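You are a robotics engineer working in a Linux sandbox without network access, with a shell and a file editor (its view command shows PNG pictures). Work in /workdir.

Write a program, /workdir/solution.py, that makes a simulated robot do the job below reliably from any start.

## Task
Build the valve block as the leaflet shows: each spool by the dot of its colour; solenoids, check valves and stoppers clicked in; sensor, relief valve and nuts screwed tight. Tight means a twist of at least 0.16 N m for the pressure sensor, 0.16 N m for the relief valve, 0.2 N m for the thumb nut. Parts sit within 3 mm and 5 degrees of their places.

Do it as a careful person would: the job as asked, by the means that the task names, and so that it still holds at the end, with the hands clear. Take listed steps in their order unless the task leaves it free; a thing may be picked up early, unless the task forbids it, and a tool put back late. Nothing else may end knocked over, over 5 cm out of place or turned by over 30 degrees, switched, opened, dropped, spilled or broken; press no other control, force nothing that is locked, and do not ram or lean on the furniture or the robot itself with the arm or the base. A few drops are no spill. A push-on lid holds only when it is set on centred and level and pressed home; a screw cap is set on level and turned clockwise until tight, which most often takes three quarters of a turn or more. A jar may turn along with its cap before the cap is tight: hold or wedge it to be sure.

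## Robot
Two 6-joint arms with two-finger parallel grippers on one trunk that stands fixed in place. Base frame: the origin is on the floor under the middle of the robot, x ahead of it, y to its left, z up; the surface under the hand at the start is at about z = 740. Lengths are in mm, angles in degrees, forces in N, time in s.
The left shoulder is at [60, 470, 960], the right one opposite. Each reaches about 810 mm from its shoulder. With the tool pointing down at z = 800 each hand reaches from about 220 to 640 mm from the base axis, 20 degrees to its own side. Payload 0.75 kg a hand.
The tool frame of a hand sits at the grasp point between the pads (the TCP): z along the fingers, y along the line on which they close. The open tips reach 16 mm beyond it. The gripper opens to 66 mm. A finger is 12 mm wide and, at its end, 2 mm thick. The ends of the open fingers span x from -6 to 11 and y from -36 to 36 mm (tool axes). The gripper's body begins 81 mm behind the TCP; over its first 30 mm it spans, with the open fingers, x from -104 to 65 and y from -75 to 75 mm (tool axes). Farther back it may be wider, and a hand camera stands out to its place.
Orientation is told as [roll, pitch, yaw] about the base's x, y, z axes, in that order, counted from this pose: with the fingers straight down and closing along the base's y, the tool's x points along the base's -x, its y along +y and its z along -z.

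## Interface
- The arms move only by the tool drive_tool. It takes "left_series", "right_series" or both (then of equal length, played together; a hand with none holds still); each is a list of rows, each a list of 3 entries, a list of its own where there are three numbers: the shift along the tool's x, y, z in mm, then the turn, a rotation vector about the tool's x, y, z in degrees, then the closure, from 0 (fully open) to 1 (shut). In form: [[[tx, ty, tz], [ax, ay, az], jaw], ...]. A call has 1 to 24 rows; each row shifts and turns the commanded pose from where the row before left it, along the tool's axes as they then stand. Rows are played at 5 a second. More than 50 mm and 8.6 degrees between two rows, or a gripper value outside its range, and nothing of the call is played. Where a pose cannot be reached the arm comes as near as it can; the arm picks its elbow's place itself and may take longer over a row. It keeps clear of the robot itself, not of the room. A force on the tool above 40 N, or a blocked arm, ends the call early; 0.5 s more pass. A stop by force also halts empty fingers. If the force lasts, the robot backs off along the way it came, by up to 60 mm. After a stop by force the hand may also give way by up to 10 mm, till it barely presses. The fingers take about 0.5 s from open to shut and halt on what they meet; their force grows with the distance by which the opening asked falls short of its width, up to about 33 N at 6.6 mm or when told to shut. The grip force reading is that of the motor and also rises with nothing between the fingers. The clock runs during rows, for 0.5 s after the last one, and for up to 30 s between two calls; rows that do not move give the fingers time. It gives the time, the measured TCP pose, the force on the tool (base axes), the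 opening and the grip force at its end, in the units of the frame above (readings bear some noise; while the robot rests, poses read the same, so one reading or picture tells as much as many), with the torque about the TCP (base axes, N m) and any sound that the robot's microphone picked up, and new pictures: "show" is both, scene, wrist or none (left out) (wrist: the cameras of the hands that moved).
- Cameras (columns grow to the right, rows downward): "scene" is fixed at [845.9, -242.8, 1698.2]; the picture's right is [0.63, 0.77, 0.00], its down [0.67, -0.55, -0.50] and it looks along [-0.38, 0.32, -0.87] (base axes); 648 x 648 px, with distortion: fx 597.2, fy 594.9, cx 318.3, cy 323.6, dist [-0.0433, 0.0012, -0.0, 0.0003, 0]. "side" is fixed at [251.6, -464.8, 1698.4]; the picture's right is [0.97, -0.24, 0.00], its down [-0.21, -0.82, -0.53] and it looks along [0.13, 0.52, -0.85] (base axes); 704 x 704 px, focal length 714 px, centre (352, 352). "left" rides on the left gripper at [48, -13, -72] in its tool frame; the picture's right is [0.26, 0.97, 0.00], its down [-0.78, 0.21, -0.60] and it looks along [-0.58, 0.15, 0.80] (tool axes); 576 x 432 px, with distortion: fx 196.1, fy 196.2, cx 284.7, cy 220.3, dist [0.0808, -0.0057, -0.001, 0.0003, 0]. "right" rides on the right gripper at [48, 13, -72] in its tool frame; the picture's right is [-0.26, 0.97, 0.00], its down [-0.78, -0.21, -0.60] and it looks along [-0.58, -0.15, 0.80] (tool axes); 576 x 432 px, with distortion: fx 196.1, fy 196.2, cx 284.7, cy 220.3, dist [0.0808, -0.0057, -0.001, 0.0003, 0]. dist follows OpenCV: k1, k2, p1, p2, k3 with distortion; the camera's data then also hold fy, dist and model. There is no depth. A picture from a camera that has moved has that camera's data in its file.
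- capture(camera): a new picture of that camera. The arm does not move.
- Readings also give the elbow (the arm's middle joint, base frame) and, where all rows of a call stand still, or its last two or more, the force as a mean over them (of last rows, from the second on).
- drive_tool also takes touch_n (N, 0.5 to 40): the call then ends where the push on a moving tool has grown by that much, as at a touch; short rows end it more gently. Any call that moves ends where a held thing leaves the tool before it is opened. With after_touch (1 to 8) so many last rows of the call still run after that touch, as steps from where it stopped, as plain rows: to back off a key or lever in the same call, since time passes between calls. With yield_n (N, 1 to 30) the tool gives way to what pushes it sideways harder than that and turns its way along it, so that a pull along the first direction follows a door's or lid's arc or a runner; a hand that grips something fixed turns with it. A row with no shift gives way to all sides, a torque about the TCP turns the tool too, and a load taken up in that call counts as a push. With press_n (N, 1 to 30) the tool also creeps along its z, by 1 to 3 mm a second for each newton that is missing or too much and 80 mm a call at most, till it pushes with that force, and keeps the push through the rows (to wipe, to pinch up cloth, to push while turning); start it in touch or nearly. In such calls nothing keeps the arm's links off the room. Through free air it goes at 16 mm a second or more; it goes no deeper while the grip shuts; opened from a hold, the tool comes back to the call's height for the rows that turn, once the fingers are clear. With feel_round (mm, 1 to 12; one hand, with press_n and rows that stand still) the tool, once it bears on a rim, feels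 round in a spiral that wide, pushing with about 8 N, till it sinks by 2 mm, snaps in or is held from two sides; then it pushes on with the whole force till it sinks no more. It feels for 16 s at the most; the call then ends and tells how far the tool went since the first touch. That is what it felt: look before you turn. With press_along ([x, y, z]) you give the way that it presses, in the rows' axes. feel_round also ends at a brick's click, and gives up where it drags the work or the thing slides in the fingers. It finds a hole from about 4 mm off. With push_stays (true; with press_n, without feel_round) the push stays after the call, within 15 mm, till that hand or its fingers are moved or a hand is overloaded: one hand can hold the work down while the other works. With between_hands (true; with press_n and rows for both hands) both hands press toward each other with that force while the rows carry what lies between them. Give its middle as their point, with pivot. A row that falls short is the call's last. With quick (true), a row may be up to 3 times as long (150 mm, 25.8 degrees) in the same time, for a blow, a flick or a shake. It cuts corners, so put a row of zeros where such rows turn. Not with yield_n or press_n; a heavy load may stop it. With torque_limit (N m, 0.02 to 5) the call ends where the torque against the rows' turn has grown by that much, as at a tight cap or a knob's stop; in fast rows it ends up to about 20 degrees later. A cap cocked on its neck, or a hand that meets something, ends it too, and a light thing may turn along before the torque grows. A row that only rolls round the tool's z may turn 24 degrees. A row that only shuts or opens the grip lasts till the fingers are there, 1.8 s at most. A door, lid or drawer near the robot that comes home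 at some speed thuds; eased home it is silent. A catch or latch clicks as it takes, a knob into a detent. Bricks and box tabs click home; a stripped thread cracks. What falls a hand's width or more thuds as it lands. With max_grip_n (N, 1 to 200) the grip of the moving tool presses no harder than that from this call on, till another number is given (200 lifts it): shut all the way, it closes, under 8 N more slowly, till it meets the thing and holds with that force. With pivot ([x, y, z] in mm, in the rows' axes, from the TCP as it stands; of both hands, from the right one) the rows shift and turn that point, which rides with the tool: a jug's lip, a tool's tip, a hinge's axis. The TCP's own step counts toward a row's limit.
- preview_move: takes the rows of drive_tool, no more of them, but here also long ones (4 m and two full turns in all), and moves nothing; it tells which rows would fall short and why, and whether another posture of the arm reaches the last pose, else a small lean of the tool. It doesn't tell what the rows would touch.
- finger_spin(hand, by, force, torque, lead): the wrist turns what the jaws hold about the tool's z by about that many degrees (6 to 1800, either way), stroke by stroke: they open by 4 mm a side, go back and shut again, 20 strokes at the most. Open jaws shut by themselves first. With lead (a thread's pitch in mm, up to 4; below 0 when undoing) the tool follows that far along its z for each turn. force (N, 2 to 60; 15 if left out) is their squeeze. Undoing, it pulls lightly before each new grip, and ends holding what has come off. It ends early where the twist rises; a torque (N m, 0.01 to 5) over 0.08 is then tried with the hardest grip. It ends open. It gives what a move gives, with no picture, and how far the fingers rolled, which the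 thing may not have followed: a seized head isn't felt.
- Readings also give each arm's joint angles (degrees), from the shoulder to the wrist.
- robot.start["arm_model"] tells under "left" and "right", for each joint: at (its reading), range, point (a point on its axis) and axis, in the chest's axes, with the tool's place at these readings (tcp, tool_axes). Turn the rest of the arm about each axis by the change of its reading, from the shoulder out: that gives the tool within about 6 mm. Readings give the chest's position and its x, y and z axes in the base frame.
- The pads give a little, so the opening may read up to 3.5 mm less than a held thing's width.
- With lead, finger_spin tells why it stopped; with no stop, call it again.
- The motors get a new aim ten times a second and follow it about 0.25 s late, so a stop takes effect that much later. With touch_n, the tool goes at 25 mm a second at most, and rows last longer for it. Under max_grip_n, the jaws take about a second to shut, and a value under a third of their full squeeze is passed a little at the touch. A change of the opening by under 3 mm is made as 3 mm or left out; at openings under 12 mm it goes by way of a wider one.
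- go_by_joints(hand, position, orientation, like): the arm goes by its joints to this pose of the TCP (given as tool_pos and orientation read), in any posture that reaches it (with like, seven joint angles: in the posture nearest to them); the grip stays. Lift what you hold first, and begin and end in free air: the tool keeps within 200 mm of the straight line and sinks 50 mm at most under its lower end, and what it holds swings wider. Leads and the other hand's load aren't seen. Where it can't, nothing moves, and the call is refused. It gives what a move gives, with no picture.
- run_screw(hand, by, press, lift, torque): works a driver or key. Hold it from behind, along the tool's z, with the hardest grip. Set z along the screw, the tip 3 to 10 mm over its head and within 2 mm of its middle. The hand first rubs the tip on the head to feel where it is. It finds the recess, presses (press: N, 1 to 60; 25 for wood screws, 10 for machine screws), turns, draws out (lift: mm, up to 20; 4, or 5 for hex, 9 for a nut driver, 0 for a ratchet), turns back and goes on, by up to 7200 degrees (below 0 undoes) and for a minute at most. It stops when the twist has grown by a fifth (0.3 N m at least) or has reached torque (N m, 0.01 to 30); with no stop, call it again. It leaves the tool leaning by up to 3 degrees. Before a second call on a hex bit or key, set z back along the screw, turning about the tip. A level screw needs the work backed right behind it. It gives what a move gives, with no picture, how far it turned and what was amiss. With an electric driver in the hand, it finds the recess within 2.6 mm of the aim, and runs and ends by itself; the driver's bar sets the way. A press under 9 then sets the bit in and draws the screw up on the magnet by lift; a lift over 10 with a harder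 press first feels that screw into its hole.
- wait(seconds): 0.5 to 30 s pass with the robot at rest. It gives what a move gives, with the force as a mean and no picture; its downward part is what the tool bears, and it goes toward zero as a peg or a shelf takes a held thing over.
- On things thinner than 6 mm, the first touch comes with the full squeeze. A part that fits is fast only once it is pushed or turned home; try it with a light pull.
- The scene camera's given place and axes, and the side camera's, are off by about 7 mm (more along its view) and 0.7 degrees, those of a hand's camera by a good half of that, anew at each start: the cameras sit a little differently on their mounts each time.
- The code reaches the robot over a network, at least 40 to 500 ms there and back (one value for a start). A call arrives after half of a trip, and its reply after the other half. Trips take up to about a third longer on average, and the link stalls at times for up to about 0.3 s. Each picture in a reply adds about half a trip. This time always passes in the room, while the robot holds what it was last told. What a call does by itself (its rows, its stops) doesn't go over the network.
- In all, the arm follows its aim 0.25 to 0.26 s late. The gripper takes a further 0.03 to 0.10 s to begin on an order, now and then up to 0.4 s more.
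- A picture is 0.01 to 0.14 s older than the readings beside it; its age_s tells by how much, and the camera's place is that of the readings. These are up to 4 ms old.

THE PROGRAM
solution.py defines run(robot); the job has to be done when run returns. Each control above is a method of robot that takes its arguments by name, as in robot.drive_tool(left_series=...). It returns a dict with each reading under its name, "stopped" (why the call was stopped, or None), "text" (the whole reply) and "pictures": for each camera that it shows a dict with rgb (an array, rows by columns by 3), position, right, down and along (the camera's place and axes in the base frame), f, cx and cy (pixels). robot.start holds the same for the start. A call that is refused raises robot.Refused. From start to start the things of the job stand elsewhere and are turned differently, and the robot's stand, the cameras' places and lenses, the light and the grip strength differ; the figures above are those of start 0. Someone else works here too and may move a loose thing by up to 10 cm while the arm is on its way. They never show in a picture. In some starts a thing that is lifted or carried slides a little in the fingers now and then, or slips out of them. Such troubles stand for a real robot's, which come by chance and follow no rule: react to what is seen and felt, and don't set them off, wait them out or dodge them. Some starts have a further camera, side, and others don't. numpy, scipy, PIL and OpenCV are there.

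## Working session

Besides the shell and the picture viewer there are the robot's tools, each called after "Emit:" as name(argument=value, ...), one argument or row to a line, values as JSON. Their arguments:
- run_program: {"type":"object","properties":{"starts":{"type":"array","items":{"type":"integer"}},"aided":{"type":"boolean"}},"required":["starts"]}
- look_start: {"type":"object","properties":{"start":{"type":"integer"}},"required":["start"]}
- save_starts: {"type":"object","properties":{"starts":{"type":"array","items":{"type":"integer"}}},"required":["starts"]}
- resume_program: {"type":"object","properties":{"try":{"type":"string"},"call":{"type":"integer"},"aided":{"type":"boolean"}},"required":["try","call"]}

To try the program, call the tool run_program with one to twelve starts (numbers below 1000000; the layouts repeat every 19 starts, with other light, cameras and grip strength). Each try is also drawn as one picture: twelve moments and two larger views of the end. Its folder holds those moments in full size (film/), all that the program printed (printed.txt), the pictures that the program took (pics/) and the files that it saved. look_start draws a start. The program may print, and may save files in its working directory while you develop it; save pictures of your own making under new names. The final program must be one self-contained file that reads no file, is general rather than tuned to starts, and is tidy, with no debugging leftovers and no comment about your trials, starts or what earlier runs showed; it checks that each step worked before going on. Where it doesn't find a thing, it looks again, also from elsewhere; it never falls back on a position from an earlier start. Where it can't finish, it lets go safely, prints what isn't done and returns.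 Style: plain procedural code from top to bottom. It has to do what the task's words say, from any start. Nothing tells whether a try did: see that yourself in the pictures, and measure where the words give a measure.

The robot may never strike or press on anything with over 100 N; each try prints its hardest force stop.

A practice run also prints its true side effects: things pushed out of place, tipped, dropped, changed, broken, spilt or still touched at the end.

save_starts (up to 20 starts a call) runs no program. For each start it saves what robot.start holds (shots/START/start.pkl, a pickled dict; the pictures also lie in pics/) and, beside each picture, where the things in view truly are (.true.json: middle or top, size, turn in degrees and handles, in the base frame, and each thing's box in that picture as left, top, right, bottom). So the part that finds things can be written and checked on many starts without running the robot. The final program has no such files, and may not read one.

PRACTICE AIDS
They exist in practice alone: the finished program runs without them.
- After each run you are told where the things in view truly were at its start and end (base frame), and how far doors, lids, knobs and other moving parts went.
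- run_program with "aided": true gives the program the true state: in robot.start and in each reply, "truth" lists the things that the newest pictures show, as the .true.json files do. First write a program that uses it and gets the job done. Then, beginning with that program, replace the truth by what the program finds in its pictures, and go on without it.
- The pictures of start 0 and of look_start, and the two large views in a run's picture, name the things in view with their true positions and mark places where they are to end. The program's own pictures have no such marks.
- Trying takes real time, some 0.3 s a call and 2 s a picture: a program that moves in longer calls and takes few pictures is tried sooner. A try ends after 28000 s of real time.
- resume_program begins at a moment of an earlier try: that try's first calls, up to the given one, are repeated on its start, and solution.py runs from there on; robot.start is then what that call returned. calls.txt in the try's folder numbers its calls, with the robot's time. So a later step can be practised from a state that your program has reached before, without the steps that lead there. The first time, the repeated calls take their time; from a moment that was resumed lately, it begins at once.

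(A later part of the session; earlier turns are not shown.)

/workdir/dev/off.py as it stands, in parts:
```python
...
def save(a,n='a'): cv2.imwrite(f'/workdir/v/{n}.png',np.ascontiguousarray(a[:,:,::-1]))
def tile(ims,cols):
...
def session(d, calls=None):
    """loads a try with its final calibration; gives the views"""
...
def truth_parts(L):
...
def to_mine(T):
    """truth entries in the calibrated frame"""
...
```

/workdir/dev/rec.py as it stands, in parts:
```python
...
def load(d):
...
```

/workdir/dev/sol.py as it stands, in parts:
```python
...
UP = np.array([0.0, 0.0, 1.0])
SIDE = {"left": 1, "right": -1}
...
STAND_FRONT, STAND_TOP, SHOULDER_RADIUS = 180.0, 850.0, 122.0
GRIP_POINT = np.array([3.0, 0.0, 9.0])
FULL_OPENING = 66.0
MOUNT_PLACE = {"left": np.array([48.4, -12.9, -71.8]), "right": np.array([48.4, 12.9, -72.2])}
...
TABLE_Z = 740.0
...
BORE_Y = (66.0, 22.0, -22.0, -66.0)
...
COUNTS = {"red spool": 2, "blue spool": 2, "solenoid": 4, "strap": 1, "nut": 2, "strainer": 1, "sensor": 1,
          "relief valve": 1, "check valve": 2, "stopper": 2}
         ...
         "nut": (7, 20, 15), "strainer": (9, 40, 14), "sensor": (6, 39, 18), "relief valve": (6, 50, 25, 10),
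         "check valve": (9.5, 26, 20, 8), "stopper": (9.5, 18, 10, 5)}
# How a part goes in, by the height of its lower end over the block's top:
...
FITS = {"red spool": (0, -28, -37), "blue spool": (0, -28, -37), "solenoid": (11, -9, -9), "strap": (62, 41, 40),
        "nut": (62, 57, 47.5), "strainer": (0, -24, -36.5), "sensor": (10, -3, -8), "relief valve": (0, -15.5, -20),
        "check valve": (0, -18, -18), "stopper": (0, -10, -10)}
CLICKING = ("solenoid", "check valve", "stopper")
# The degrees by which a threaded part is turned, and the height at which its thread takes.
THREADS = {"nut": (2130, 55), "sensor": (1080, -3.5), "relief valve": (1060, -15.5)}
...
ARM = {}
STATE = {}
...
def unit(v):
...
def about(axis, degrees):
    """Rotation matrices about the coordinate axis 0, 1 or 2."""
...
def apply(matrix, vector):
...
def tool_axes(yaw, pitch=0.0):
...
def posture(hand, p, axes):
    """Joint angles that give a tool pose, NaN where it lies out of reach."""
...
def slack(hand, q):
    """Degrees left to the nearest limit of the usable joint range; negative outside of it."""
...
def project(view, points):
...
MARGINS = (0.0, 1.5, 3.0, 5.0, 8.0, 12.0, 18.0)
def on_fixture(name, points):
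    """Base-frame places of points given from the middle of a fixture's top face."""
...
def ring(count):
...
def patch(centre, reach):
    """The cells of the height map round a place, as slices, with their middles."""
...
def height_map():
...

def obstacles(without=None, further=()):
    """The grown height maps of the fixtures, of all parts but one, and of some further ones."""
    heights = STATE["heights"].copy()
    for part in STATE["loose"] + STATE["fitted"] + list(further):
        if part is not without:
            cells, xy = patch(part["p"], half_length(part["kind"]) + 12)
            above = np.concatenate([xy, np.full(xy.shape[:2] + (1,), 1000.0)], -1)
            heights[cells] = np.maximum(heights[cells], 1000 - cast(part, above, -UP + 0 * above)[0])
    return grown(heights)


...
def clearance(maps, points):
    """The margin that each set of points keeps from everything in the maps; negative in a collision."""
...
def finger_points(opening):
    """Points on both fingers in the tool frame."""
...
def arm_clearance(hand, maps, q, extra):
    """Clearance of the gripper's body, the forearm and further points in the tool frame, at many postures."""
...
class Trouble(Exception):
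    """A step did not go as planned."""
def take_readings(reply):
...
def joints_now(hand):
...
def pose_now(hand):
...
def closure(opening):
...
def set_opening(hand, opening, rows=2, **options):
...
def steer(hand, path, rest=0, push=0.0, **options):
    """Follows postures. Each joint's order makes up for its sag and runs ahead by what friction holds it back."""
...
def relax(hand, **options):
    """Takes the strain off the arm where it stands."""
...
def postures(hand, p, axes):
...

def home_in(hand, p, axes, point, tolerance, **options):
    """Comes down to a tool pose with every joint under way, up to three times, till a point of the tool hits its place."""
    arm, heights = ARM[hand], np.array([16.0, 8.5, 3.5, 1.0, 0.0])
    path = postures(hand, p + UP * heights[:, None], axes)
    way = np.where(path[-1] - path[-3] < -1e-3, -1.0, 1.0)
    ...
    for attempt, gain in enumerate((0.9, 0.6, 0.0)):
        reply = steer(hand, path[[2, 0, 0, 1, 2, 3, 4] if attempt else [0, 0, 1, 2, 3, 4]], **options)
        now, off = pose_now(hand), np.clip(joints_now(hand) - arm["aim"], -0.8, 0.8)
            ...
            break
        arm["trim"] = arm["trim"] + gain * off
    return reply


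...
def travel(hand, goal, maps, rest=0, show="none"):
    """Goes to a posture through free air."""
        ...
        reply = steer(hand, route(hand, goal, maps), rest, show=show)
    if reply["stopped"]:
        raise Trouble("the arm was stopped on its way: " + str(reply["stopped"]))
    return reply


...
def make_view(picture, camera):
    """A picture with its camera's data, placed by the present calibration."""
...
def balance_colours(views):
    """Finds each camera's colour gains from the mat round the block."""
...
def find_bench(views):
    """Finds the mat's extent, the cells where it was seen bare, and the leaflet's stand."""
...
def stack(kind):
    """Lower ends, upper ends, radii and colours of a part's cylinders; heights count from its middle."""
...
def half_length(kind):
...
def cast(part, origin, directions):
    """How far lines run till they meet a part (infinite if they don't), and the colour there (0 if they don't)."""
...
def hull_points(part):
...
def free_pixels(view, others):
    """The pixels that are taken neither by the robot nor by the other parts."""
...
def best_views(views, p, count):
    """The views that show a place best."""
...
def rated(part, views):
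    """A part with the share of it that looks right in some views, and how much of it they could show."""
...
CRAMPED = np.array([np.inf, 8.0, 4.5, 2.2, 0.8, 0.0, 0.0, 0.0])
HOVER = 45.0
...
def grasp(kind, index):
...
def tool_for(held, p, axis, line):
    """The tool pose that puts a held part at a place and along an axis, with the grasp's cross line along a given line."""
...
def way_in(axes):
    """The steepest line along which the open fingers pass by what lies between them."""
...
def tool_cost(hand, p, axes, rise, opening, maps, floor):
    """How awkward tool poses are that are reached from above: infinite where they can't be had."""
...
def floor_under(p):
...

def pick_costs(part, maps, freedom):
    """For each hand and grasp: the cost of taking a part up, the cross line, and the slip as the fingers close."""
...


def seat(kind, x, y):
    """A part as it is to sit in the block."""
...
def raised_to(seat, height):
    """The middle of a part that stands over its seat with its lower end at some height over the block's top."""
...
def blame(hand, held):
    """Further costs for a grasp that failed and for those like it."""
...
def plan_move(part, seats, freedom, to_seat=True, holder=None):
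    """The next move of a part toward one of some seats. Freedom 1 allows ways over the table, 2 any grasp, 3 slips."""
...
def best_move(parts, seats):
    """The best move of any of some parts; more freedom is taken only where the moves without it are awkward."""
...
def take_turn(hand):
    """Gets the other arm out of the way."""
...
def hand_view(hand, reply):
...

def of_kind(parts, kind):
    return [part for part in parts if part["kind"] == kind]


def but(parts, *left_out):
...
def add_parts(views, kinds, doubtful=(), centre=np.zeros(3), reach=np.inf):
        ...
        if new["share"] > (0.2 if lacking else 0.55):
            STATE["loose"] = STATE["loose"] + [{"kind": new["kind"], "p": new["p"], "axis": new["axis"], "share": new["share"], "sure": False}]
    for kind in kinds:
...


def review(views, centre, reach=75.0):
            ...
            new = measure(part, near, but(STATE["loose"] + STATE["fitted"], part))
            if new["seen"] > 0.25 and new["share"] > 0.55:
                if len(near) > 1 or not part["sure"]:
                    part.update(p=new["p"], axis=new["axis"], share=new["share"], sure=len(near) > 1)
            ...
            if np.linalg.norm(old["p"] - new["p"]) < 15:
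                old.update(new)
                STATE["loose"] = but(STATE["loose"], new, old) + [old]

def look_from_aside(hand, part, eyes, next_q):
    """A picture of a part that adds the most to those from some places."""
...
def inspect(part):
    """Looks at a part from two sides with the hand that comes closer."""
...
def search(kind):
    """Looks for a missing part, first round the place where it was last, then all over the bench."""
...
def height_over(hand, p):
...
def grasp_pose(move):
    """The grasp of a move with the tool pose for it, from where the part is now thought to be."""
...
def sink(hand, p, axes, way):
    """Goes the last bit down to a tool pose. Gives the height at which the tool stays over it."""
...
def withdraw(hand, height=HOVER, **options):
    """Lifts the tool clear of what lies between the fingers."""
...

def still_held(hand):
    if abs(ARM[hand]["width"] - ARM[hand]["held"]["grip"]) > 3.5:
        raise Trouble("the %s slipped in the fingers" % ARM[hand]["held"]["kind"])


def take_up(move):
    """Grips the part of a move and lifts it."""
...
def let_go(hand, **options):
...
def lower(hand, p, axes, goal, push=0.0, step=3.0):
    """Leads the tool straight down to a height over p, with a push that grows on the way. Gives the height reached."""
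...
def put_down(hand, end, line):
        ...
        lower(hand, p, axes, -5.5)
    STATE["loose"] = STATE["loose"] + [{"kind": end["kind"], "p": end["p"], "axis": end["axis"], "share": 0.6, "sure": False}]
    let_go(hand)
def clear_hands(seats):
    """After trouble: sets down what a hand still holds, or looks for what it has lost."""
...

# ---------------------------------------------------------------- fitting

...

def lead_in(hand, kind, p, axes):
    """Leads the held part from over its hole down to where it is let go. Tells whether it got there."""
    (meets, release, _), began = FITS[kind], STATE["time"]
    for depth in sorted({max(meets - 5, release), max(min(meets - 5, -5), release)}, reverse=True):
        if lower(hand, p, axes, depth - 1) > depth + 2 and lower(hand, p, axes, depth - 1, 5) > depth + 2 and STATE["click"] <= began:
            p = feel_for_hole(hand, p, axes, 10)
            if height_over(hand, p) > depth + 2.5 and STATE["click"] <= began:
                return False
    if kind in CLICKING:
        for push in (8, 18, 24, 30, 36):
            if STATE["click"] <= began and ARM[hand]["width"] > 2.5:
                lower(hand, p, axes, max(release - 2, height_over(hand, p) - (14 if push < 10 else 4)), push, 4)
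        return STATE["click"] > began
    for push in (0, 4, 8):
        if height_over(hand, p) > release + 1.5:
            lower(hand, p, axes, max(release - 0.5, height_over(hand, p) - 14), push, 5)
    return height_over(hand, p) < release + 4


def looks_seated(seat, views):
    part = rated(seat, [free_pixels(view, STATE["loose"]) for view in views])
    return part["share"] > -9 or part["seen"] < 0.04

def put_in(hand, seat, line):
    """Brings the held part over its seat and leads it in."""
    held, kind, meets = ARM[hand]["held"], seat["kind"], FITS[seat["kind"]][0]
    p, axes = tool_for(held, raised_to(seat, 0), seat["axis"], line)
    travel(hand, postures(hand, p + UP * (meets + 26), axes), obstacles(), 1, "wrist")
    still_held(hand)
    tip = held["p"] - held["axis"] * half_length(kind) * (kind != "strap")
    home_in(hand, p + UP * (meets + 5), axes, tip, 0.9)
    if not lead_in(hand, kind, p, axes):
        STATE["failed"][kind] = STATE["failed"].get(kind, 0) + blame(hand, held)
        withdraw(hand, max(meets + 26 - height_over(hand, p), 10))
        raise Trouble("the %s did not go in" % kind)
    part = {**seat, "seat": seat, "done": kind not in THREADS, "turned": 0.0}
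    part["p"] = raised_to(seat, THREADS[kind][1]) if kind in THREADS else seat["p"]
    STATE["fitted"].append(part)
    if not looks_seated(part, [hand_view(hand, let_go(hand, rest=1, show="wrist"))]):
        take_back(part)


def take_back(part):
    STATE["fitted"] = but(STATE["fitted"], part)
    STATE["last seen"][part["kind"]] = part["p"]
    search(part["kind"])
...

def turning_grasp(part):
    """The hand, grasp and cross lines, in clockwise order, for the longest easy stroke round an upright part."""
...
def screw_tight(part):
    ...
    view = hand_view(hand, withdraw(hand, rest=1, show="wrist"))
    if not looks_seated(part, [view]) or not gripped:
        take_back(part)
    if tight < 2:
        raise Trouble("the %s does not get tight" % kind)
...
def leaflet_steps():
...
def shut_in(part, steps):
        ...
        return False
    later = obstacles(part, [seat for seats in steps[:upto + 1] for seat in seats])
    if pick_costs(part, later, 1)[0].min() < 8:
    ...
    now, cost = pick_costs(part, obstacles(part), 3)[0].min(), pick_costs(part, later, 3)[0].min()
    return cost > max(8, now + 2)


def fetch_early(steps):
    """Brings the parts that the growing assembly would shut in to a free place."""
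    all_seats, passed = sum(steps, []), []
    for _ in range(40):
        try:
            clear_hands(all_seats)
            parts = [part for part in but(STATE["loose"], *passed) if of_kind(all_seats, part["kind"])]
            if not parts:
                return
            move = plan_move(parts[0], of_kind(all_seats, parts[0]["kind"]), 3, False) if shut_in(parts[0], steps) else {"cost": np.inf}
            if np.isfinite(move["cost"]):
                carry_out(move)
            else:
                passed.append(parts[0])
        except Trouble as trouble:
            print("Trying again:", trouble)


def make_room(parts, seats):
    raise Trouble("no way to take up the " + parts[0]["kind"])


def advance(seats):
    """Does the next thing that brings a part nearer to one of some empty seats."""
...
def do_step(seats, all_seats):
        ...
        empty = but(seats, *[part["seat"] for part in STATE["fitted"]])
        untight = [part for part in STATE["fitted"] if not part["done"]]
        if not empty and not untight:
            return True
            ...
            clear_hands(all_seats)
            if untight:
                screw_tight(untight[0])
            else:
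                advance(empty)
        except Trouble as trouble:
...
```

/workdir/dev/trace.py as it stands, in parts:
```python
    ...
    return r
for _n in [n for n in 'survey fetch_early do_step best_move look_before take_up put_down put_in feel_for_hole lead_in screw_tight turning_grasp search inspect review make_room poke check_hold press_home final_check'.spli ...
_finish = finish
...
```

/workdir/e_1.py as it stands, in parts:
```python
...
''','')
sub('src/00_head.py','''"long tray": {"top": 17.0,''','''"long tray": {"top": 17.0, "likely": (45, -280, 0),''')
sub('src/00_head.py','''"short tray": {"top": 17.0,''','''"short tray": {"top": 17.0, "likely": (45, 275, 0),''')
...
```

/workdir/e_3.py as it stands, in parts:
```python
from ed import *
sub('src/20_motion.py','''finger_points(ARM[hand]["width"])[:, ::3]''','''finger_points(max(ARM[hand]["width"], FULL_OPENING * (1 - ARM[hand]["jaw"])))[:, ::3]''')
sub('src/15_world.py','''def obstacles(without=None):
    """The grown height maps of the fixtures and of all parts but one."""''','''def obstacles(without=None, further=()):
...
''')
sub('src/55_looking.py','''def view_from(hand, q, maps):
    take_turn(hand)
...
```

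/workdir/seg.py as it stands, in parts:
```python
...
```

```bash
cd /workdir && python3 seg.py 021 13 "did not get down" 9 0:3; grep -n "loose <" runs/021_start13/log.txt | head -20 | cut -c1-90; ls runs/021_start13 runs/021_start13/film
```

```text
[133|365] measure <solenoid 335,50,755 t90 y-41 sh0.47 sn1.20> 2 e 1.5,-1.5,-1.3 t90 y-40
[133|365] measure <solenoid 335,50,755 t90 y-41 sh0.48 sn1.20> 2 e 1.4,-1.4,-1.3 t90 y-40
[133|365] = look_before True 
[133|365] take_up <right solenoid 335,50,755 b60 cost 3/7 -> seat 465,-222,819>
[134|367] . r 6 -105.6,242.9,-18.9 m 0.7,-0.5,0.1 F -3,-3,1 T0.04 w37.0 
[135|369] . r 5 -103.3,245.6,-31.2 m 1.2,-0.1,4.5 F -2,-8,6 T0.03 w37.4 
[136|370] . r 1 -103.2,245.6,-31.6 m 1.3,-0.1,6.7 F -5,-12,10 T0.00 w37.8 
[137|370] . r 1 -103.1,246.0,-31.5 m 1.4,0.2,9.3 F -6,-12,13 T0.03 w38.2 
[138|372] . r 6 -106.0,239.6,11.7 m 1.9,-0.2,-1.1 F 3,3,-2 T-0.01 w37.0 
[138|372] TROUBLE the fingers did not get down beside the solenoid

[141|382] review [2] 334.9,50.0,754.7
[141|382] measure <solenoid 335,50,754 t90 y-40 sh0.57 sn1.26> 2 e 0.8,-1.8,-0.8 t90 y-40
[141|382] = look_before True 
[141|382] take_up <right solenoid 335,50,754 b-60 cost 4/8 -> seat 465,-178,819>
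[142|384] . r 6 -100.5,240.8,-22.1 m 0.1,0.3,0.8 F -2,-4,2 T0.03 w37.0 
[143|385] . r 5 -99.5,243.1,-34.4 m -0.7,0.3,5.3 F -5,-8,7 T0.03 w37.6 
[144|386] . r 1 -99.1,243.0,-34.8 m -0.4,0.2,7.3 F -6,-12,12 T0.05 w38.2 
[145|387] . r 1 -98.6,243.2,-34.6 m 0.1,0.4,10.0 F -7,-14,14 T0.07 w38.4 
[146|389] . r 6 -103.2,236.4,9.5 m 0.4,-0.6,-0.2 F 2,3,-1 T0.02 w37.0 
[146|389] TROUBLE the fingers did not get down beside the solenoid

[152|406] measure <solenoid 333,52,754 t90 y-41 sh0.34 sn0.95> 2 e 3.5,-3.0,-0.8 t90 y-40
[152|406] measure <solenoid 333,51,754 t90 y-41 sh0.39 sn0.95> 2 e 3.1,-2.7,-0.8 t90 y-40
[152|406] = look_before True 
[152|406] take_up <right solenoid 333,51,754 b53 cost 9/12 -> seat 465,-178,819>
[153|408] . r 6 -107.7,244.0,-19.7 m -0.3,-0.2,-0.3 F -2,-4,1 T-0.02 w37.0 
[154|410] . r 5 -105.7,246.7,-31.4 m -0.3,0.2,4.8 F -4,-8,8 T0.11 w37.8 
[155|410] . r 1 -105.1,247.7,-31.1 m 0.4,1.2,7.6 F -4,-7,8 T0.07 w37.8 
[156|411] . r 1 -105.0,248.0,-31.5 m 0.5,1.6,9.7 F -6,-12,12 T0.05 w38.2 
[157|413] . r 6 -108.8,241.5,12.2 m 1.4,-0.5,-0.6 F 3,4,-2 T-0.04 w37.0 
[157|413] TROUBLE the fingers did not get down beside the solenoid

31:[31|134]    loose <strap 317,-199,760 t90 y89 sh0.75>
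32:[31|134]    loose <solenoid 374,260,753 t86 y-101 sh0.49>
33:[31|134]    loose <solenoid 336,49,754 t90 y-42 sh0.50>
34:[31|134]    loose <solenoid 278,-28,755 t95 y139 sh0.49>
35:[31|134]    loose <relief valve 454,-380,772 t0 y0 sh0.62>
36:[31|134]    loose <blue spool 273,91,764 t0 y0 sh0.52>
37:[31|134]    loose <stopper 351,-453,751 t180 y-180 sh0.64>
38:[31|134]    loose <stopper 272,-443,751 t180 y-180 sh0.61>
39:[31|134]    loose <red spool 270,-98,764 t0 y0 sh0.58>
40:[31|134]    loose <red spool 274,32,764 t0 y0 sh0.47>
41:[31|134]    loose <check valve 283,-348,749 t90 y90 sh0.52>
42:[31|134]    loose <check valve 264,-507,749 t90 y161 sh0.55>
43:[31|134]    loose <nut 577,-389,753 t0 y0 sh0.64>
44:[31|134]    loose <nut 604,-322,753 t0 y0 sh0.63>
45:[31|134]    loose <strainer 564,-172,763 t0 y0 sh0.47>
46:[31|134]    loose <sensor 571,-87,753 t90 y-133 sh0.56>
47:[31|134]    loose <solenoid 638,137,753 t84 y137 sh0.46>
48:[31|134]    loose <blue spool 427,192,764 t0 y0 sh0.48>
runs/021_start13:
cal.pkl
calls.txt
film
film.png
log.pkl
log.txt
my
pics
printed.txt
solution.py

runs/021_start13/film:
00_0s.png
01_59s.png
02_125s.png
03_190s.png
04_299s.png
05_471s.png
06_724s.png
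07_944s.png
08_1167s.png
09_1363s.png
10_1679s.png
11_1986s.png
```

```bash
cd /workdir && cat > t43.py <<'E'
from dev.off import *
d='runs/021_start13'; L=load(d); A,S=pickle.load(open(d+'/cal.pkl','rb')); STATE.clear(); ARM.update(A); STATE.update(S); out=[]
print(ARM['right']['error'],ARM['left']['error'])
for e in L:
    take_readings(e['rep'])
    if e['n'] in (133,134,137,141,145,152,156):
        P,A=pose_now('right'); print(e['n'],ARM['right']['read'],P,'y',A[:,1],'z',A[:,2],ARM['right']['torque'])
        for c,p in e['rep']['pictures'].items():
            v=make_view(pic(p),c); im=v['rgb'].copy()
            for f in finger_points(ARM[c]['width']):
                for u in project(v,P+f@A.T): cv2.circle(im,tuple(int(x) for x in u),1,(255,255,0),-1)
            out.append(im)
save(tile(out,2))
E
python3 t43.py; sed -n '/^\[157|/,/^\[185|/p' runs/021_start13/log.txt | grep -v "^\[.*\]  *\. " | cut -c1-130 | head -20
```

```text
[-0.43 -0.08  0.14  0.94  0.5   4.54 -5.81  0.09  2.6  -0.52 -0.04  0.04] [ 2.33  0.24 -0.11 -5.97 -1.22 -1.25  3.91 -3.49 -2.25 -0.02 -0.16  0.03]
133 [  52.06   49.49   67.2    35.51   56.97 -112.9 ] [334.96  38.62 805.34] y [-0.65 -0.74 -0.17] z [-0.28  0.45 -0.85] [-0.02 -0.04  0.  ]
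134 [  52.11   53.68   64.72   36.15   56.   -114.7 ] [337.12  42.84 777.45] y [-0.64 -0.75 -0.17] z [-0.29  0.44 -0.85] [-0.03  0.02  0.04]
137 [  51.99   55.88   63.1    36.87   55.54 -115.38] [339.64  45.94 764.9 ] y [-0.64 -0.75 -0.18] z [-0.29  0.45 -0.84] [-0.39  0.14  0.03]
141 [51.38 50.24 66.53 35.41 57.89 66.18] [339.32  34.63 801.3 ] y [0.64 0.75 0.17] z [-0.29  0.44 -0.85] [ 0.02 -0.05 -0.01]
145 [51.52 56.57 62.21 36.34 56.23 63.93] [344.09  43.18 761.73] y [0.63 0.76 0.18] z [-0.29  0.44 -0.85] [-0.37  0.23  0.07]
152 [  49.77   51.47   65.94   43.16   60.88 -120.52] [335.2   37.9  806.11] y [-0.63 -0.76 -0.18] z [-0.38  0.5  -0.78] [ 0.01 -0.05  0.02]
156 [  50.07   58.09   61.62   44.95   59.11 -121.99] [337.73  48.02 764.87] y [-0.64 -0.75 -0.18] z [-0.38  0.51 -0.77] [-0.37  0.18  0.05]
[157|413]   TROUBLE the fingers did not get down beside the solenoid
[157|413]  best_move [3] [3]
[157|413]   = best_move <right solenoid 333,51,754 b-60 cost 9/13 -> seat 465,-178,819> 
[157|413]  look_before <right solenoid 333,51,754 b-60 cost 9/13 -> seat 465,-178,819>
[160|423]   review [2] 333.2,51.3,754.2
[160|423]    measure <solenoid 336,51,754 t90 y-40 sh0.60 sn1.26> 2 e 0.6,-2.0,-0.8 t90 y-40
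[160|423]   = look_before True 
[160|423]  take_up <right solenoid 336,51,754 b-60 cost 9/13 -> seat 465,-178,819>
[165|430]   TROUBLE the fingers did not get down beside the solenoid
[165|430]  best_move [3] [3]
[165|430]   = best_move <left solenoid 638,137,753 b45 cost 2/15 -> table 302,137,772> 
[165|430]  look_before <left solenoid 638,137,753 b45 cost 2/15 -> table 302,137,772>
[171|452]   review [2] 637.5,137.2,753.4
[171|452]    measure <solenoid 639,137,754 t90 y137 sh0.42 sn1.14> 2 e -1.5,-0.6,-1.1 t90 y136
[171|452]    measure <solenoid 639,137,754 t90 y137 sh0.42 sn1.14> 2 e -1.4,-0.7,-1.1 t90 y136
[171|452]   = look_before True 
[171|452]  take_up <left solenoid 639,137,754 b45 cost 2/15 -> table 302,137,772>
[175|459]  put_down left <solenoid 302,137,772 t0 y0> 0.3,1.0,0.0
[181|471]  best_move [3] [3]
[181|471]   = best_move <right solenoid 302,137,772 b-23 cost 2/2 -> seat 465,-222,819> 
```

View /workdir/v/a.png

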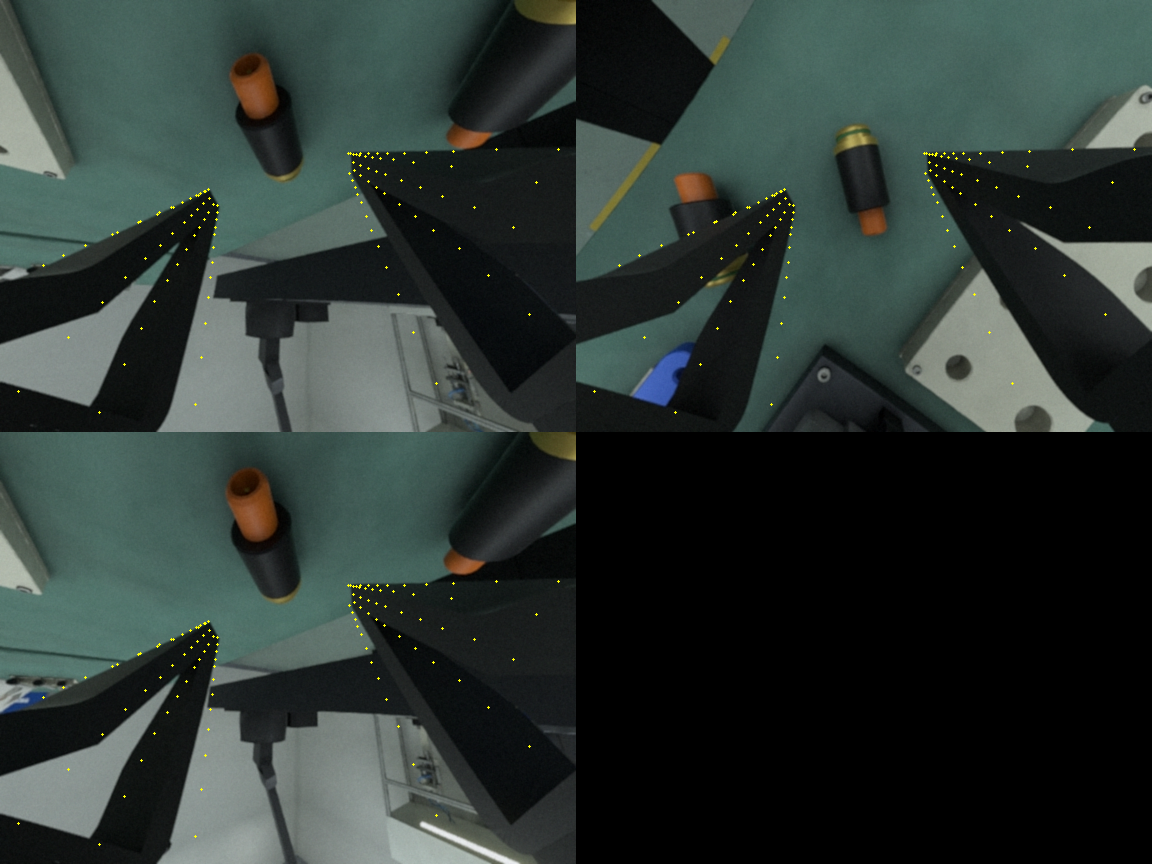

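```bash
cd /workdir && python3 - <<'E'
from ed import *
H='src/60_handling.py'
sub('src/00_head.py','CLICKING = (','''# The height of a second edge on which a part may catch.
INNER_EDGES = {"red spool": -9, "blue spool": -9, "solenoid": 0, "strap": 55, "strainer": -15, "sensor": 0}
CLICKING = (''')
sub('src/00_head.py','"stopper": (9.5, 18, 10, 5)','"stopper": (11, 18.5, 5)')
sub('src/00_head.py','GRIP_POINT = np.array([3.0, 0.0, 9.0])','GRIP_POINT = np.array([3.0, 0.0, 9.0])\nFINGERTIP = np.array([3.75, 0.0, 16.0])')
sub('src/15_world.py','def obstacles(without=None, further=()):\n    """The grown height maps of the fixtures, of all parts but one, and of some further ones."""','def obstacles(*without, further=()):\n    """The grown height maps of the fixtures, of all parts but some, and of some further ones."""')
sub('src/15_world.py','''    for part in STATE["loose"] + STATE["fitted"] + list(further):
        if part is not without:
            cells, xy = patch(part["p"], half_length(part["kind"]) + 12)
            above = np.concatenate([xy, np.full(xy.shape[:2] + (1,), 1000.0)], -1)
            heights[cells] = np.maximum(heights[cells], 1000 - cast(part, above, -UP + 0 * above)[0])
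''','''    for part in but(STATE["loose"] + STATE["fitted"], *without) + list(further):
        cells, xy = patch(part["p"], half_length(part["kind"]) + 12)
        above = np.concatenate([xy, np.full(xy.shape[:2] + (1,), 1000.0)], -1)
        heights[cells] = np.maximum(heights[cells], 1000 - cast(part, above, -UP + 0 * above)[0])
''')
sub('src/70_main.py','obstacles(part, [seat for','obstacles(part, further=[seat for')
sub('src/55_looking.py','old.update(new)','old.update(new, sure=len(best_views(views, new["p"], 2)) > 1)')
sub('src/55_looking.py','new["share"] > 0.55:\n                if len','new["share"] > 0.45:\n                if len')
fn(H,'pick_cost','''
def pick_cost(move, wider=0.0):
    (held, p, axes), part = grasp_pose(move), move["part"]
    return tool_cost(move["hand"], p[None], axes[None], HOVER, held["opening"][None] + wider, obstacles(part), floor_under(part["p"]))[0]
''')
fn(H,'take_up','''
def lift(hand, height=HOVER):
    """Lifts the held part, and lets go of it if it is stuck."""
    held, (p, axes) = ARM[hand]["held"], pose_now(hand)
    if withdraw(hand, height)["stopped"] and height_over(hand, p) < 10:
        STATE["loose"] = STATE["loose"] + [loose_part(held["kind"], p + axes @ held["p"], axes @ held["axis"])]
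        let_go(hand)
        raise Trouble("the %s did not come up" % held["kind"])


def take_up(move):
    """Grips the part of a move and lifts it."""
    hand, part = move["hand"], move["part"]
    (held, p, axes), cost = grasp_pose(move), pick_cost(move)
    opening = held["opening"] + max(wider for wider in (0, 3, 6, 10) if pick_cost(move, wider) <= cost + 0.9)
    ARM[hand]["jaw"], STATE["looks"] = closure(opening), []
    part.update(sure=False, failed=part.get("failed", 0) + blame(hand, held))
    home_in(hand, p + way_in(axes) * 17, axes, GRIP_POINT, 1.8, way_in(axes))
    if sink(hand, p, axes, way_in(axes)) > 3.5:
        withdraw(hand)
        raise Trouble("the fingers did not get down beside the " + part["kind"])
    p, axes = pose_now(hand)
    set_opening(hand, 0, 3)
    thickest = max(held["width"], 2 * stack(part["kind"])[2].max() - 1.5)
    if not max(held["width"] - 7, 3) < ARM[hand]["width"] < thickest + 3:
        set_opening(hand, max(opening, ARM[hand]["width"] + 7), 2)
        withdraw(hand)
        raise Trouble("the fingers missed the " + part["kind"])
    if not any(move["slip"]) and not held["axis"][1]:
        held.update(p=axes.T @ (part["p"] - p) * [1, 0, 1], axis=unit(axes.T @ part["axis"] * [1, 0, 1]))
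    ARM[hand]["held"] = {**held, "p": held["p"] * [1, 0, 1], "grip": ARM[hand]["width"], "origin": part, "line": move["line"]}
    STATE["loose"] = but(STATE["loose"], part)
    lift(hand)
    still_held(hand)
''')
fn(H,'still_held','''
def still_held(hand):
    held = ARM[hand]["held"]
    if not max(min(held["grip"], held["width"] - 1) - 3.5, 2.5) < ARM[hand]["width"] < held["grip"] + 3.5:
        raise Trouble("the %s slipped in the fingers" % held["kind"])
''')
sub('src/20_motion.py','def home_in(hand, p, axes, point, tolerance, **options):','def home_in(hand, p, axes, point, tolerance, above=UP):')
sub('src/20_motion.py','p + UP * heights[:, None], axes)','p + above * heights[:, None], axes)')
sub('src/20_motion.py','reply = steer(hand, path[[2, 0, 0, 1, 2, 3, 4] if attempt else [0, 0, 1, 2, 3, 4]], **options)','steer(hand, path[[2, 0, 0, 1, 2, 3, 4] if attempt else [0, 0, 1, 2, 3, 4]])')
sub('src/20_motion.py','''        arm["trim"] = arm["trim"] + gain * off
    return reply
''','''        arm["trim"] = arm["trim"] + gain * off
''')
sub('src/20_motion.py','''    if reply["stopped"]:
        raise Trouble("the arm was stopped on its way''','''    if reply["stopped"]:
        withdraw(hand, 30)
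        raise Trouble("the arm was stopped on its way''')
sub(H,'[{"kind": end["kind"], "p": end["p"], "axis": end["axis"], "share": 0.6, "sure": False}]','[loose_part(end["kind"], end["p"], end["axis"])]')
sub('src/55_looking.py','[{"kind": new["kind"], "p": new["p"], "axis": new["axis"], "share": new["share"], "sure": False}]','[loose_part(new["kind"], new["p"], new["axis"], new["share"])]')
sub('src/55_looking.py','def of_kind(','''def loose_part(kind, p, axis, share=0.6):
    return {"kind": kind, "p": p, "axis": axis, "share": share, "sure": False}


def of_kind(''')
fn(H,'lead_in','''
def lead_in(hand, kind, p, axes):
    """Leads the held part from over its hole down to where it is let go. Tells whether it got far enough."""
    (meets, release, _), began = FITS[kind], STATE["time"]
    for edge in sorted({meets, INNER_EDGES.get(kind, meets)}, reverse=True):
        depth = max(edge - 5, release)
        if lower(hand, p, axes, depth - 1) > depth + 2 and lower(hand, p, axes, depth - 1, 5) > depth + 2 and STATE["click"] <= began:
            p = feel_for_hole(hand, p, axes, 10)
            if height_over(hand, p) > depth + 2.5 and STATE["click"] <= began:
                return False
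    if kind in CLICKING:
        for push in (8, 16, 22, 27):
            if STATE["click"] <= began and ARM[hand]["width"] > 2.5:
                if lower(hand, p, axes, max(release - 2, height_over(hand, p) - (14 if push < 10 else 4)), push, 4) > -3.5:
                    return STATE["click"] > began
        return True
    for push in (0, 4, 8):
        if height_over(hand, p) > release + 1.5:
            lower(hand, p, axes, max(release - 0.5, height_over(hand, p) - 14), push, 5)
    return height_over(hand, p) < release + 4
''')
fn(H,'looks_seated','''
def check_seated(hand, part, view):
    """Makes sure that a part is seen in its seat, in the view at hand or else in one more from aside."""
    for _ in range(2):
        rating = rated(part, [free_pixels(view, STATE["loose"])])
        if rating["share"] > -0.2 and rating["seen"] > 0.04:
            return
        view = (look_from_aside(hand, part, [view["p"]], joints_now(hand)) + [view])[0]
    if rated(part, [free_pixels(view, STATE["loose"])])["share"] < -0.2:
        take_back(part)
''')
fn(H,'put_in','''
def put_in(hand, seat, line):
    """Brings the held part over its seat and leads it in."""
    held, kind, meets = ARM[hand]["held"], seat["kind"], FITS[seat["kind"]][0]
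    p, axes = tool_for(held, raised_to(seat, 0), seat["axis"], line)
    travel(hand, postures(hand, p + UP * (meets + 26), axes), obstacles(), 1, "wrist")
    still_held(hand)
    began, tip = STATE["time"], held["p"] - held["axis"] * half_length(kind) * (kind != "strap")
    home_in(hand, p + UP * (meets + 5), axes, tip, 0.9)
    if not lead_in(hand, kind, p, axes):
        STATE["failed"][kind] = STATE["failed"].get(kind, 0) + blame(hand, held)
        relax(hand)
        lift(hand, max(meets + 26 - height_over(hand, p), 15))
        raise Trouble("the %s did not go in" % kind)
    clicked = STATE["click"] > began
    part = {**seat, "seat": seat, "done": clicked if kind in CLICKING else kind not in THREADS, "turned": 0.0, "presses": 0}
    part["p"] = raised_to(seat, THREADS[kind][1]) if kind in THREADS else seat["p"]
    STATE["fitted"].append(part)
    view = hand_view(hand, let_go(hand, rest=1, show="wrist"))
    if kind not in CLICKING:
        check_seated(hand, part, view)
''')
sub(H,'def turning_grasp(','''def press_home(part):
    """Pushes a part down with the shut fingertips till it clicks."""
    kind, began = part["kind"], STATE["time"]
    yaw, pitch = (a.ravel() for a in np.meshgrid(np.arange(-180, 180, 15.0), np.arange(-30, 31, 5.0)))
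    axes = np.concatenate([tool_axes(yaw, pitch), tool_axes(yaw) @ about(0, pitch)])
    p, maps = part["p"] + UP * half_length(kind) - axes @ FINGERTIP, obstacles(part)
    costs = np.array([tool_cost(hand, p, axes, HOVER, 0 * p[:, 0], maps, TABLE_Z) for hand in SIDE])
    side, k = np.unravel_index((costs + STATE["random"].random(costs.shape) * part["presses"]).argmin(), costs.shape)
    hand, p, axes = list(SIDE)[side], p[k], axes[k]
    part["presses"] += 1
    take_turn(hand)
    ARM[hand]["jaw"] = 1.0
    travel(hand, postures(hand, p + UP * HOVER, axes), obstacles())
    home_in(hand, p + UP * (4 - FITS[kind][2]), axes, FINGERTIP, 1.2)
    for push in (5, 16, 24, 30, 36):
        if STATE["click"] <= began and height_over(hand, p) > -4:
            lower(hand, p, axes, max(-1, height_over(hand, p) - (24 if push < 10 else 5)), push, 4)
    gone = height_over(hand, p) <= -4
    relax(hand)
    withdraw(hand)
    part["done"] = STATE["click"] > began
    if not part["done"] and (gone or part["presses"] > 1):
        take_back(part)


def turning_grasp(''')
sub(H,'''    if not looks_seated(part, [view]) or not gripped:
        take_back(part)
''','''    if not gripped:
        take_back(part)
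    check_seated(hand, part, view)
''')
sub(H,'# ---------------------------------------------------------------- fitting','''def plan_push(part):
    """The best straight push with one fingertip that brings a part to where it can be taken up."""
    kind, maps, random, count = part["kind"], obstacles(part), STATE["random"], 40000
    ways, lengths, hull = ring(12), np.array([20.0, 35, 50, 70, 90]), hull_points(part)
    gains = np.full((len(ways), len(lengths)), np.inf)
    for i, way in enumerate(ways):
        for j, length in enumerate(lengths):
            if clearance(maps, np.maximum(hull[::3] + way * length, [0, -np.inf, TABLE_Z + 5])) < 0:
                break
            gains[i, j] = pick_costs({**part, "p": part["p"] + way * length, "failed": 0}, maps, 2)[0].min()
    gains = np.minimum(gains, 30)
    gains = (gains + np.column_stack([gains[:, 1:], gains[:, -1]])) / 2 + lengths / 40
    options, best = np.argwhere(gains < 29), {"cost": np.inf}
    for hand in SIDE if len(options) else ():
        i, j = options[random.integers(len(options), size=count)].T
        out = part["p"] - STATE["shoulder"][hand]
        yaw, tilt, roll, height, behind = random.uniform([-45, 0, -180, 4, 8], [45, 60, 180, np.ptp(hull[:, 2]) - 8, 30], (count, 5)).T
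        axes, finger = tool_axes(yaw + np.degrees(np.arctan2(out[1], out[0])), -tilt) @ about(2, roll), random.integers(-1, 2, count)
        tip = FINGERTIP + np.outer(finger, [0, FULL_OPENING / 2 + 1, 0])
        near = -((hull - part["p"]) @ ways.T).min(0)[i] * 0.8
        level = part["p"] * [1, 1, 0] + np.outer(hull[:, 2].min() + height, UP) - apply(axes, tip)
        path = level + ways[i] * np.linspace(-near - behind, lengths[j] - near - 4, 5)[..., None]
        q = posture(hand, np.concatenate([path[:1] + UP * HOVER, path, path[-1:] + UP * HOVER]), axes)
        room = slack(hand, q).min(0)
        for opening in (0, FULL_OPENING):
            k = np.nonzero((room > 0.5) & (np.abs(finger) * FULL_OPENING == opening))[0][:1500]
            if len(k):
                upper = finger_points(opening).reshape(-1, 3)
                touch = arm_clearance(hand, obstacles(), q[1, k], upper)
                margin = np.min([arm_clearance(hand, maps, q[step, k], upper[upper[:, 2] < 5]) for step in range(1, 6)], 0)
                costs = (gains[i[k], j[k]] + CRAMPED[np.searchsorted(MARGINS, np.minimum(margin, touch * 2), side="right")]
                         + height[k] / 8 + 2 / room[k] + abs(ways[i[k]] @ part["axis"]) * 2 + tilt[k] / 40)
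                if costs.min() < best["cost"]:
                    n = k[costs.argmin()]
                    best = {"cost": costs.min(), "hand": hand, "opening": opening, "axes": axes[n], "path": path[[0, -1], n],
                            "shift": ways[i[n]] * lengths[j[n]]}
    return best


def push_aside(part):
    """Pushes a part that can't be taken up to a better place, and looks where it has got to."""
    push = plan_push(part)
    if not np.isfinite(push["cost"]):
        part["sure"] = False
        raise Trouble("the %s can't be got at" % part["kind"])
    hand, axes, (start, end) = push["hand"], push["axes"], push["path"]
    take_turn(hand)
    ARM[hand]["jaw"] = closure(push["opening"])
    travel(hand, postures(hand, start + UP * HOVER, axes), obstacles())
    home_in(hand, start + UP * 17, axes, GRIP_POINT, 1.8)
    if sink(hand, start, axes, UP) < 5:
        steer(hand, postures(hand, np.linspace(start, end, int(np.linalg.norm(end - start) / 3.5) + 2), axes))
        part["p"] = part["p"] + push["shift"]
    here = pose_now(hand)[0]
    steer(hand, postures(hand, here + unit(start - end) * 3 + np.outer([0, 0.2, 0.5, 1], UP * HOVER), axes))
    part.update(sure=False, failed=0)
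    inspect(part)


# ---------------------------------------------------------------- fitting''')
M='src/70_main.py'
fn(M,'make_room','''
def make_room(part, all_seats):
    """For a part that can't be taken up: moves a neighbour out of the way, or else the part itself."""
    if not part["sure"]:
        return inspect(part)
    for other in sorted(but(STATE["loose"], part), key=lambda other: np.linalg.norm(other["p"] - part["p"]))[:4]:
        if np.isfinite(pick_costs(part, obstacles(part, other), 3)[0].min()):
            move = plan_move(other, of_kind(all_seats, other["kind"]), 3, False)
            if np.isfinite(move["cost"]):
                return carry_out(move)
    push_aside(part)
''')
fn(M,'advance','''
def advance(seats, all_seats):
    """Does the next thing that brings a part nearer to one of some empty seats."""
    kind = seats[0]["kind"]
    parts = of_kind(STATE["loose"], kind)
    if not parts:
        return search(kind)
    move = best_move(parts, seats)
    if np.isfinite(move["cost"]):
        carry_out(move)
    else:
        make_room(min(parts, key=lambda part: part["sure"]), all_seats)
''')
sub(M,'advance(empty)','advance(empty, all_seats)')
sub(M,'''        untight = [part for part in STATE["fitted"] if not part["done"]]
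        if not empty and not untight:''','''        begun = [part for part in STATE["fitted"] if not part["done"]]
        if not empty and not begun:''')
sub(M,'''            if untight:
                screw_tight(untight[0])''','''            if begun:
                (screw_tight if begun[0]["kind"] in THREADS else press_home)(begun[0])''')
sub(M,'return cost > max(8, now + 2)','return cost >= max(8, now + 2)')
fn(M,'fetch_early','''
def fetch_early(steps):
    """Brings the parts that the growing assembly would shut in to a free place."""
    all_seats, passed = sum(steps, []), []
    for _ in range(60):
        try:
            clear_hands(all_seats)
            parts = [part for part in but(STATE["loose"], *passed) if of_kind(all_seats, part["kind"])]
            if not parts:
                return
            part = min(parts, key=lambda part: part.get("visits", 0) // 3)
            part["visits"] = part.get("visits", 0) + 1
            if part["visits"] > 8 or not shut_in(part, steps):
                passed.append(part)
                continue
            move = plan_move(part, of_kind(all_seats, part["kind"]), 3, False)
            if np.isfinite(move["cost"]):
                carry_out(move)
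            else:
                make_room(part, all_seats)
        except Trouble as trouble:
            print("Trying again:", trouble)
''')
sub('dev/trace.py','poke check_hold','push_aside check_hold')
E
cat > t44.py <<'E'
from dev.off import *
import sol
def prepare(s):
    V,L=session(f'runs/006_start{s}'); V=V[4:]; STATE.update(gain={},loose=[],fitted=[],failed={},random=np.random.default_rng(0),counts=dict(COUNTS),time=0)
    if s==7: STATE['fixture']['short tray'][:3]=on_fixture('block',[45,275,-40])
    STATE['heights']=height_map(); balance_colours(V); find_bench(V); return V,L
def show(m):
    g=grasp(m['part']['kind'],m['grasp']); beta=np.degrees(np.arctan2(g['axis'][0],-g['axis'][2]))
    return '%s@%s %s%s%s%s %.0f/%.0f%s'%(g['kind'][:4],m['part']['p'][:2].round().astype(int).tolist(),m['hand'][0],'E' if g['axis'][1] else '%.0f'%beta,'' if g['usual'] else '*',str(m['slip']) if m['slip'].any() else '',m['pick cost'],m['cost'],'' if m['to seat'] else '>')
out=[]
def carry(m):
    if m['cost']>14 or not m['to seat'] and m['pick cost']>6: out.append(show(m))
    STATE['loose']=but(STATE['loose'],m['part'])
    if m['to seat']: STATE['fitted'].append(dict(m['end'],seat=m['end'],done=True))
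    else: STATE['loose'].append(dict(m['end'],sure=True,share=.6))
def push(part):
    t0=time.time(); p=plan_push(part)
    if not np.isfinite(p['cost']): out.append('NOPUSH %s %s'%(part['kind'],part['p'].round())); raise Trouble('x')
    out.append('PUSH %s %s by %s %s op%d z%s cost %.1f %.0fs'%(part['kind'],part['p'].round(),p['shift'].round(),p['hand'],p['opening'],p['axes'][:,2].round(2),p['cost'],time.time()-t0)); part['p']=part['p']+p['shift']
sol.carry_out=carry; sol.push_aside=push; sol.search=lambda k: None; sol.print=lambda *a: None
for s in map(int,sys.argv[1:]):
    V,L=prepare(s); P=pickle.load(open(f'runs/006_start{s}/parts.pkl','rb'))
    T=to_mine(truth_parts(L)); Q=[]
    for t in T:
        if t['kind'] not in COUNTS: continue
        c=[p for p in P if p['kind']==t['kind'] and np.linalg.norm(t['p']-p['p'])<20]
        if t['tilt']<3 and t['kind']!='strap': a=UP
        elif t['tilt']>177: a=-UP
        elif c: a=unit(c[0]['axis']*[1,1,abs(t['tilt']-90)>3 and t['kind']!='strap'])
        else: continue
        Q.append(dict(kind=t['kind'],p=c[0]['p']*[1,1,0]+UP*(t['centre'][2]+.3) if c else t['p'],axis=a))
    Q+=[p for p in P if p['kind'] in('sensor','relief valve') and not any(q['kind']==p['kind'] for q in Q) and p['p'][0]<800]
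    STATE['loose']=[dict(q,sure=True) for q in Q]
    st=[p for p in P if p['kind']=='strap'][0]; STATE['rest']=np.append(st['p']-UP*4,STATE['fixture']['block'][3]); STATE['heights']=height_map()
    STATE['dots']=dict(zip(BORE_Y,['red spool','blue spool']*2)); out.clear(); t0=time.time()
    for a in ARM.values(): a['held']=None
    steps=leaflet_steps(); al=sum(steps,[]); fetch_early(steps); out.append('//')
    for seats in steps:
        n=len(of_kind(STATE['loose'],seats[0]['kind']))
        for k in range(8):
            empty=but(seats,*[p['seat'] for p in STATE['fitted']])
            if not empty or not of_kind(STATE['loose'],seats[0]['kind']): break
            try: advance(empty,al)
            except Trouble: break
    print(s,'%.0fs'%(time.time()-t0),len(STATE['fitted']),len(Q),' | '.join(out))
E
python3 build.py; nproc; for s in 1 3 7 10; do timeout 500 python3 t44.py $s & done; wait
```

```text
2
10 58s 18 18 sens@[539, -86] r-60 13/27> | // | sole@[605, -129] r105 5/20> | sole@[713, 151] l-135* 5/28> | chec@[409, -354] rE*[ 0 14] 11/31>
1 72s 16 16 NOPUSH solenoid [607.  28. 754.] | NOPUSH solenoid [607.  28. 754.] | NOPUSH solenoid [607.  28. 754.] | NOPUSH solenoid [607.  28. 754.] | PUSH solenoid [607.  28. 754.] by [25. 43.  0.] left op66 z[ 0.22 -0.71 -0.67] cost 29.7 5s | sole@[632, 71] l120* 16/35> | // | sole@[703, 479] l-98 5/20> | sole@[637, 158] l-90 6/21>
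7 83s 17 18 NOPUSH solenoid [616.  -7. 754.] | NOPUSH solenoid [616.  -7. 754.] | NOPUSH solenoid [616.  -7. 754.] | NOPUSH solenoid [616.  -7. 754.] | NOPUSH solenoid [616.  -7. 754.] | NOPUSH solenoid [616.  -7. 754.] | NOPUSH solenoid [616.  -7. 754.] | NOPUSH solenoid [616.  -7. 754.] | // | NOPUSH solenoid [616.  -7. 754.] | stop@[552, -196] r-142* 4/23>
3 91s 16 17 stop@[588, 38] l23*[ 0 21] 21/33> | NOPUSH stopper [644.  32. 751.] | NOPUSH stopper [644.  32. 751.] | NOPUSH stopper [644.  32. 751.] | NOPUSH stopper [644.  32. 751.] | NOPUSH stopper [644.  32. 751.] | NOPUSH stopper [644.  32. 751.] | NOPUSH stopper [644.  32. 751.] | NOPUSH stopper [644.  32. 751.] | // | sole@[640, 137] l-120[  0 -14] 9/28> | sens@[632, 229] l112 4/20> | chec@[469, -10] r-90 12/30> | NOPUSH stopper [644.  32. 751.]
```

```bash
cd /workdir && cat > t45.py <<'E'
import sys; args=sys.argv[1:]; sys.argv=sys.argv[:1]
from t44 import *
s=int(args[0]); V,L=prepare(s); B=STATE['fixture']['block']
part={1:dict(kind='solenoid',p=np.array([607,28,754.]),axis=about(2,-52)[:,0]),7:dict(kind='solenoid',p=np.array([616,-7,754.]),axis=about(2,-48)[:,0]),3:dict(kind='stopper',p=np.array([644,32,751.]),axis=UP)}[s]
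maps=obstacles(); print(s,B,STATE['leaflet'],ARM['left']['error'][:6],ARM['right']['error'][:6])
for dx in range(60,-76,-15):
    print('%4d'%dx,' '.join('%3.0f'%min(pick_costs(dict(part,p=part['p']+[dx,dy,0]),maps,2)[0].min(),999) for dy in range(105,-106,-15)).replace('999','  .'))
E
for s in 1 3 7; do python3 t45.py $s > o$s.txt & done; wait; cat o1.txt o3.txt o7.txt
```

```text
1 [502.16  45.88 796.81  -0.5 ] [710.65 106.62   0.52] [ 1.78 -0.07 -0.18 -3.31 -2.69 -1.53] [-0.4  -0.06  0.03 -0.63 -0.56  0.98]
  60   5   5   5  10  15   .   .   .   .   .   .   .   .   .   .
  45   4   4   5  11   .   .   .   .   .   .   .   .   .   .   .
  30   5   4  10  13   8   .   .   .   .   .   .   .   .   .  10
  15   7  10  11  13  12   .   .   .   .   .   .   .   .  11  10
   0  10  11  12  14  17   .   .   .   .   .   .   .  11   9  12
 -15   9  13  19   .   .   .   .   .   .   .   .  15   9  12  11
 -30  19   .   .   .   .   .   .   .   .   .   .  12  10   9   .
 -45   .   .   .   .   .   .   .   .   .   .   .   .   .   .   .
 -60   .   .   .   .   .   .   .   .   .   .   .   .   .   .   .
 -75   .   .   .   .   .   .   .   .   .   .   .   .   .   .   .
3 [500.92 155.84 796.92   0.58] [702.95 157.74  -0.45] [-0.12  0.27 -0.63 -1.55  0.13  1.76] [ 0.   -0.4   0.18  1.79 -3.45  3.35]
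  60   .   .   .   .   .   .   .   .   .   .   .   .   .   .   .
  45   5   6   7   9  11   .   .   .   .   .   .   .   .   .   .
  30   3   3   4   6   6  15   .   .   .   .   .   .   .   .   .
  15   3   3   4   5  13   .   .   .   .   .   .   .   .   4   4
   0   3   4   5   5   .   .   .   .   .   .   .   .   4   4   3
 -15   2   3   5   5  13   .   .   .   .   .   7   6   4   4   3
 -30   1   2   2   4   .   .   .   .   .   7  15   .  13  12  12
 -45   1   2   3   8  11   .   .   .   7  13   .   .   .   .   .
 -60   3   4   8  11   .   .   .   7   7   .   .   .   .   .   .
 -75   .   .   .   .   .   .   .  12  11   .   .   .   .   .   .
7 [500.11 -46.2  796.71   0.46] [721.67  80.41 -10.42] [ 0.1  -0.06 -0.08 -1.47 -0.41 -0.52] [ 0.66  0.33 -0.15 -0.85 -2.48 -0.44]
  60   7   9   9   .   .   .   .   .   .   .   .   .   .   .   .
  45   5   5   8  15   .   .   .   .   .   .   .   .   .   .  10
  30   4   4   5   6  12   .   .   .   .   .   .   .   .  11   9
  15   3   4   4   7  17   .   .   .   .   .   .   .  15  10   9
   0   3   3   6  10  15   .   .   .   .   .   .   .  11   8   6
 -15   2   5   8   9  15  21   .   .   .   .   .  16  11   7   6
 -30   6   7  11  16   .   .   .   .   .   .   .  14   9   8   7
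 -45  10  10  17   .   .   .   .   .   .   .   .   .  16  12  11
 -60   6  18   .   .   .   .   .   .   .   .   .   .   .   .   .
 -75   .   .   .   .   .   .   .   .   .   .   .   .   .   .   .
```

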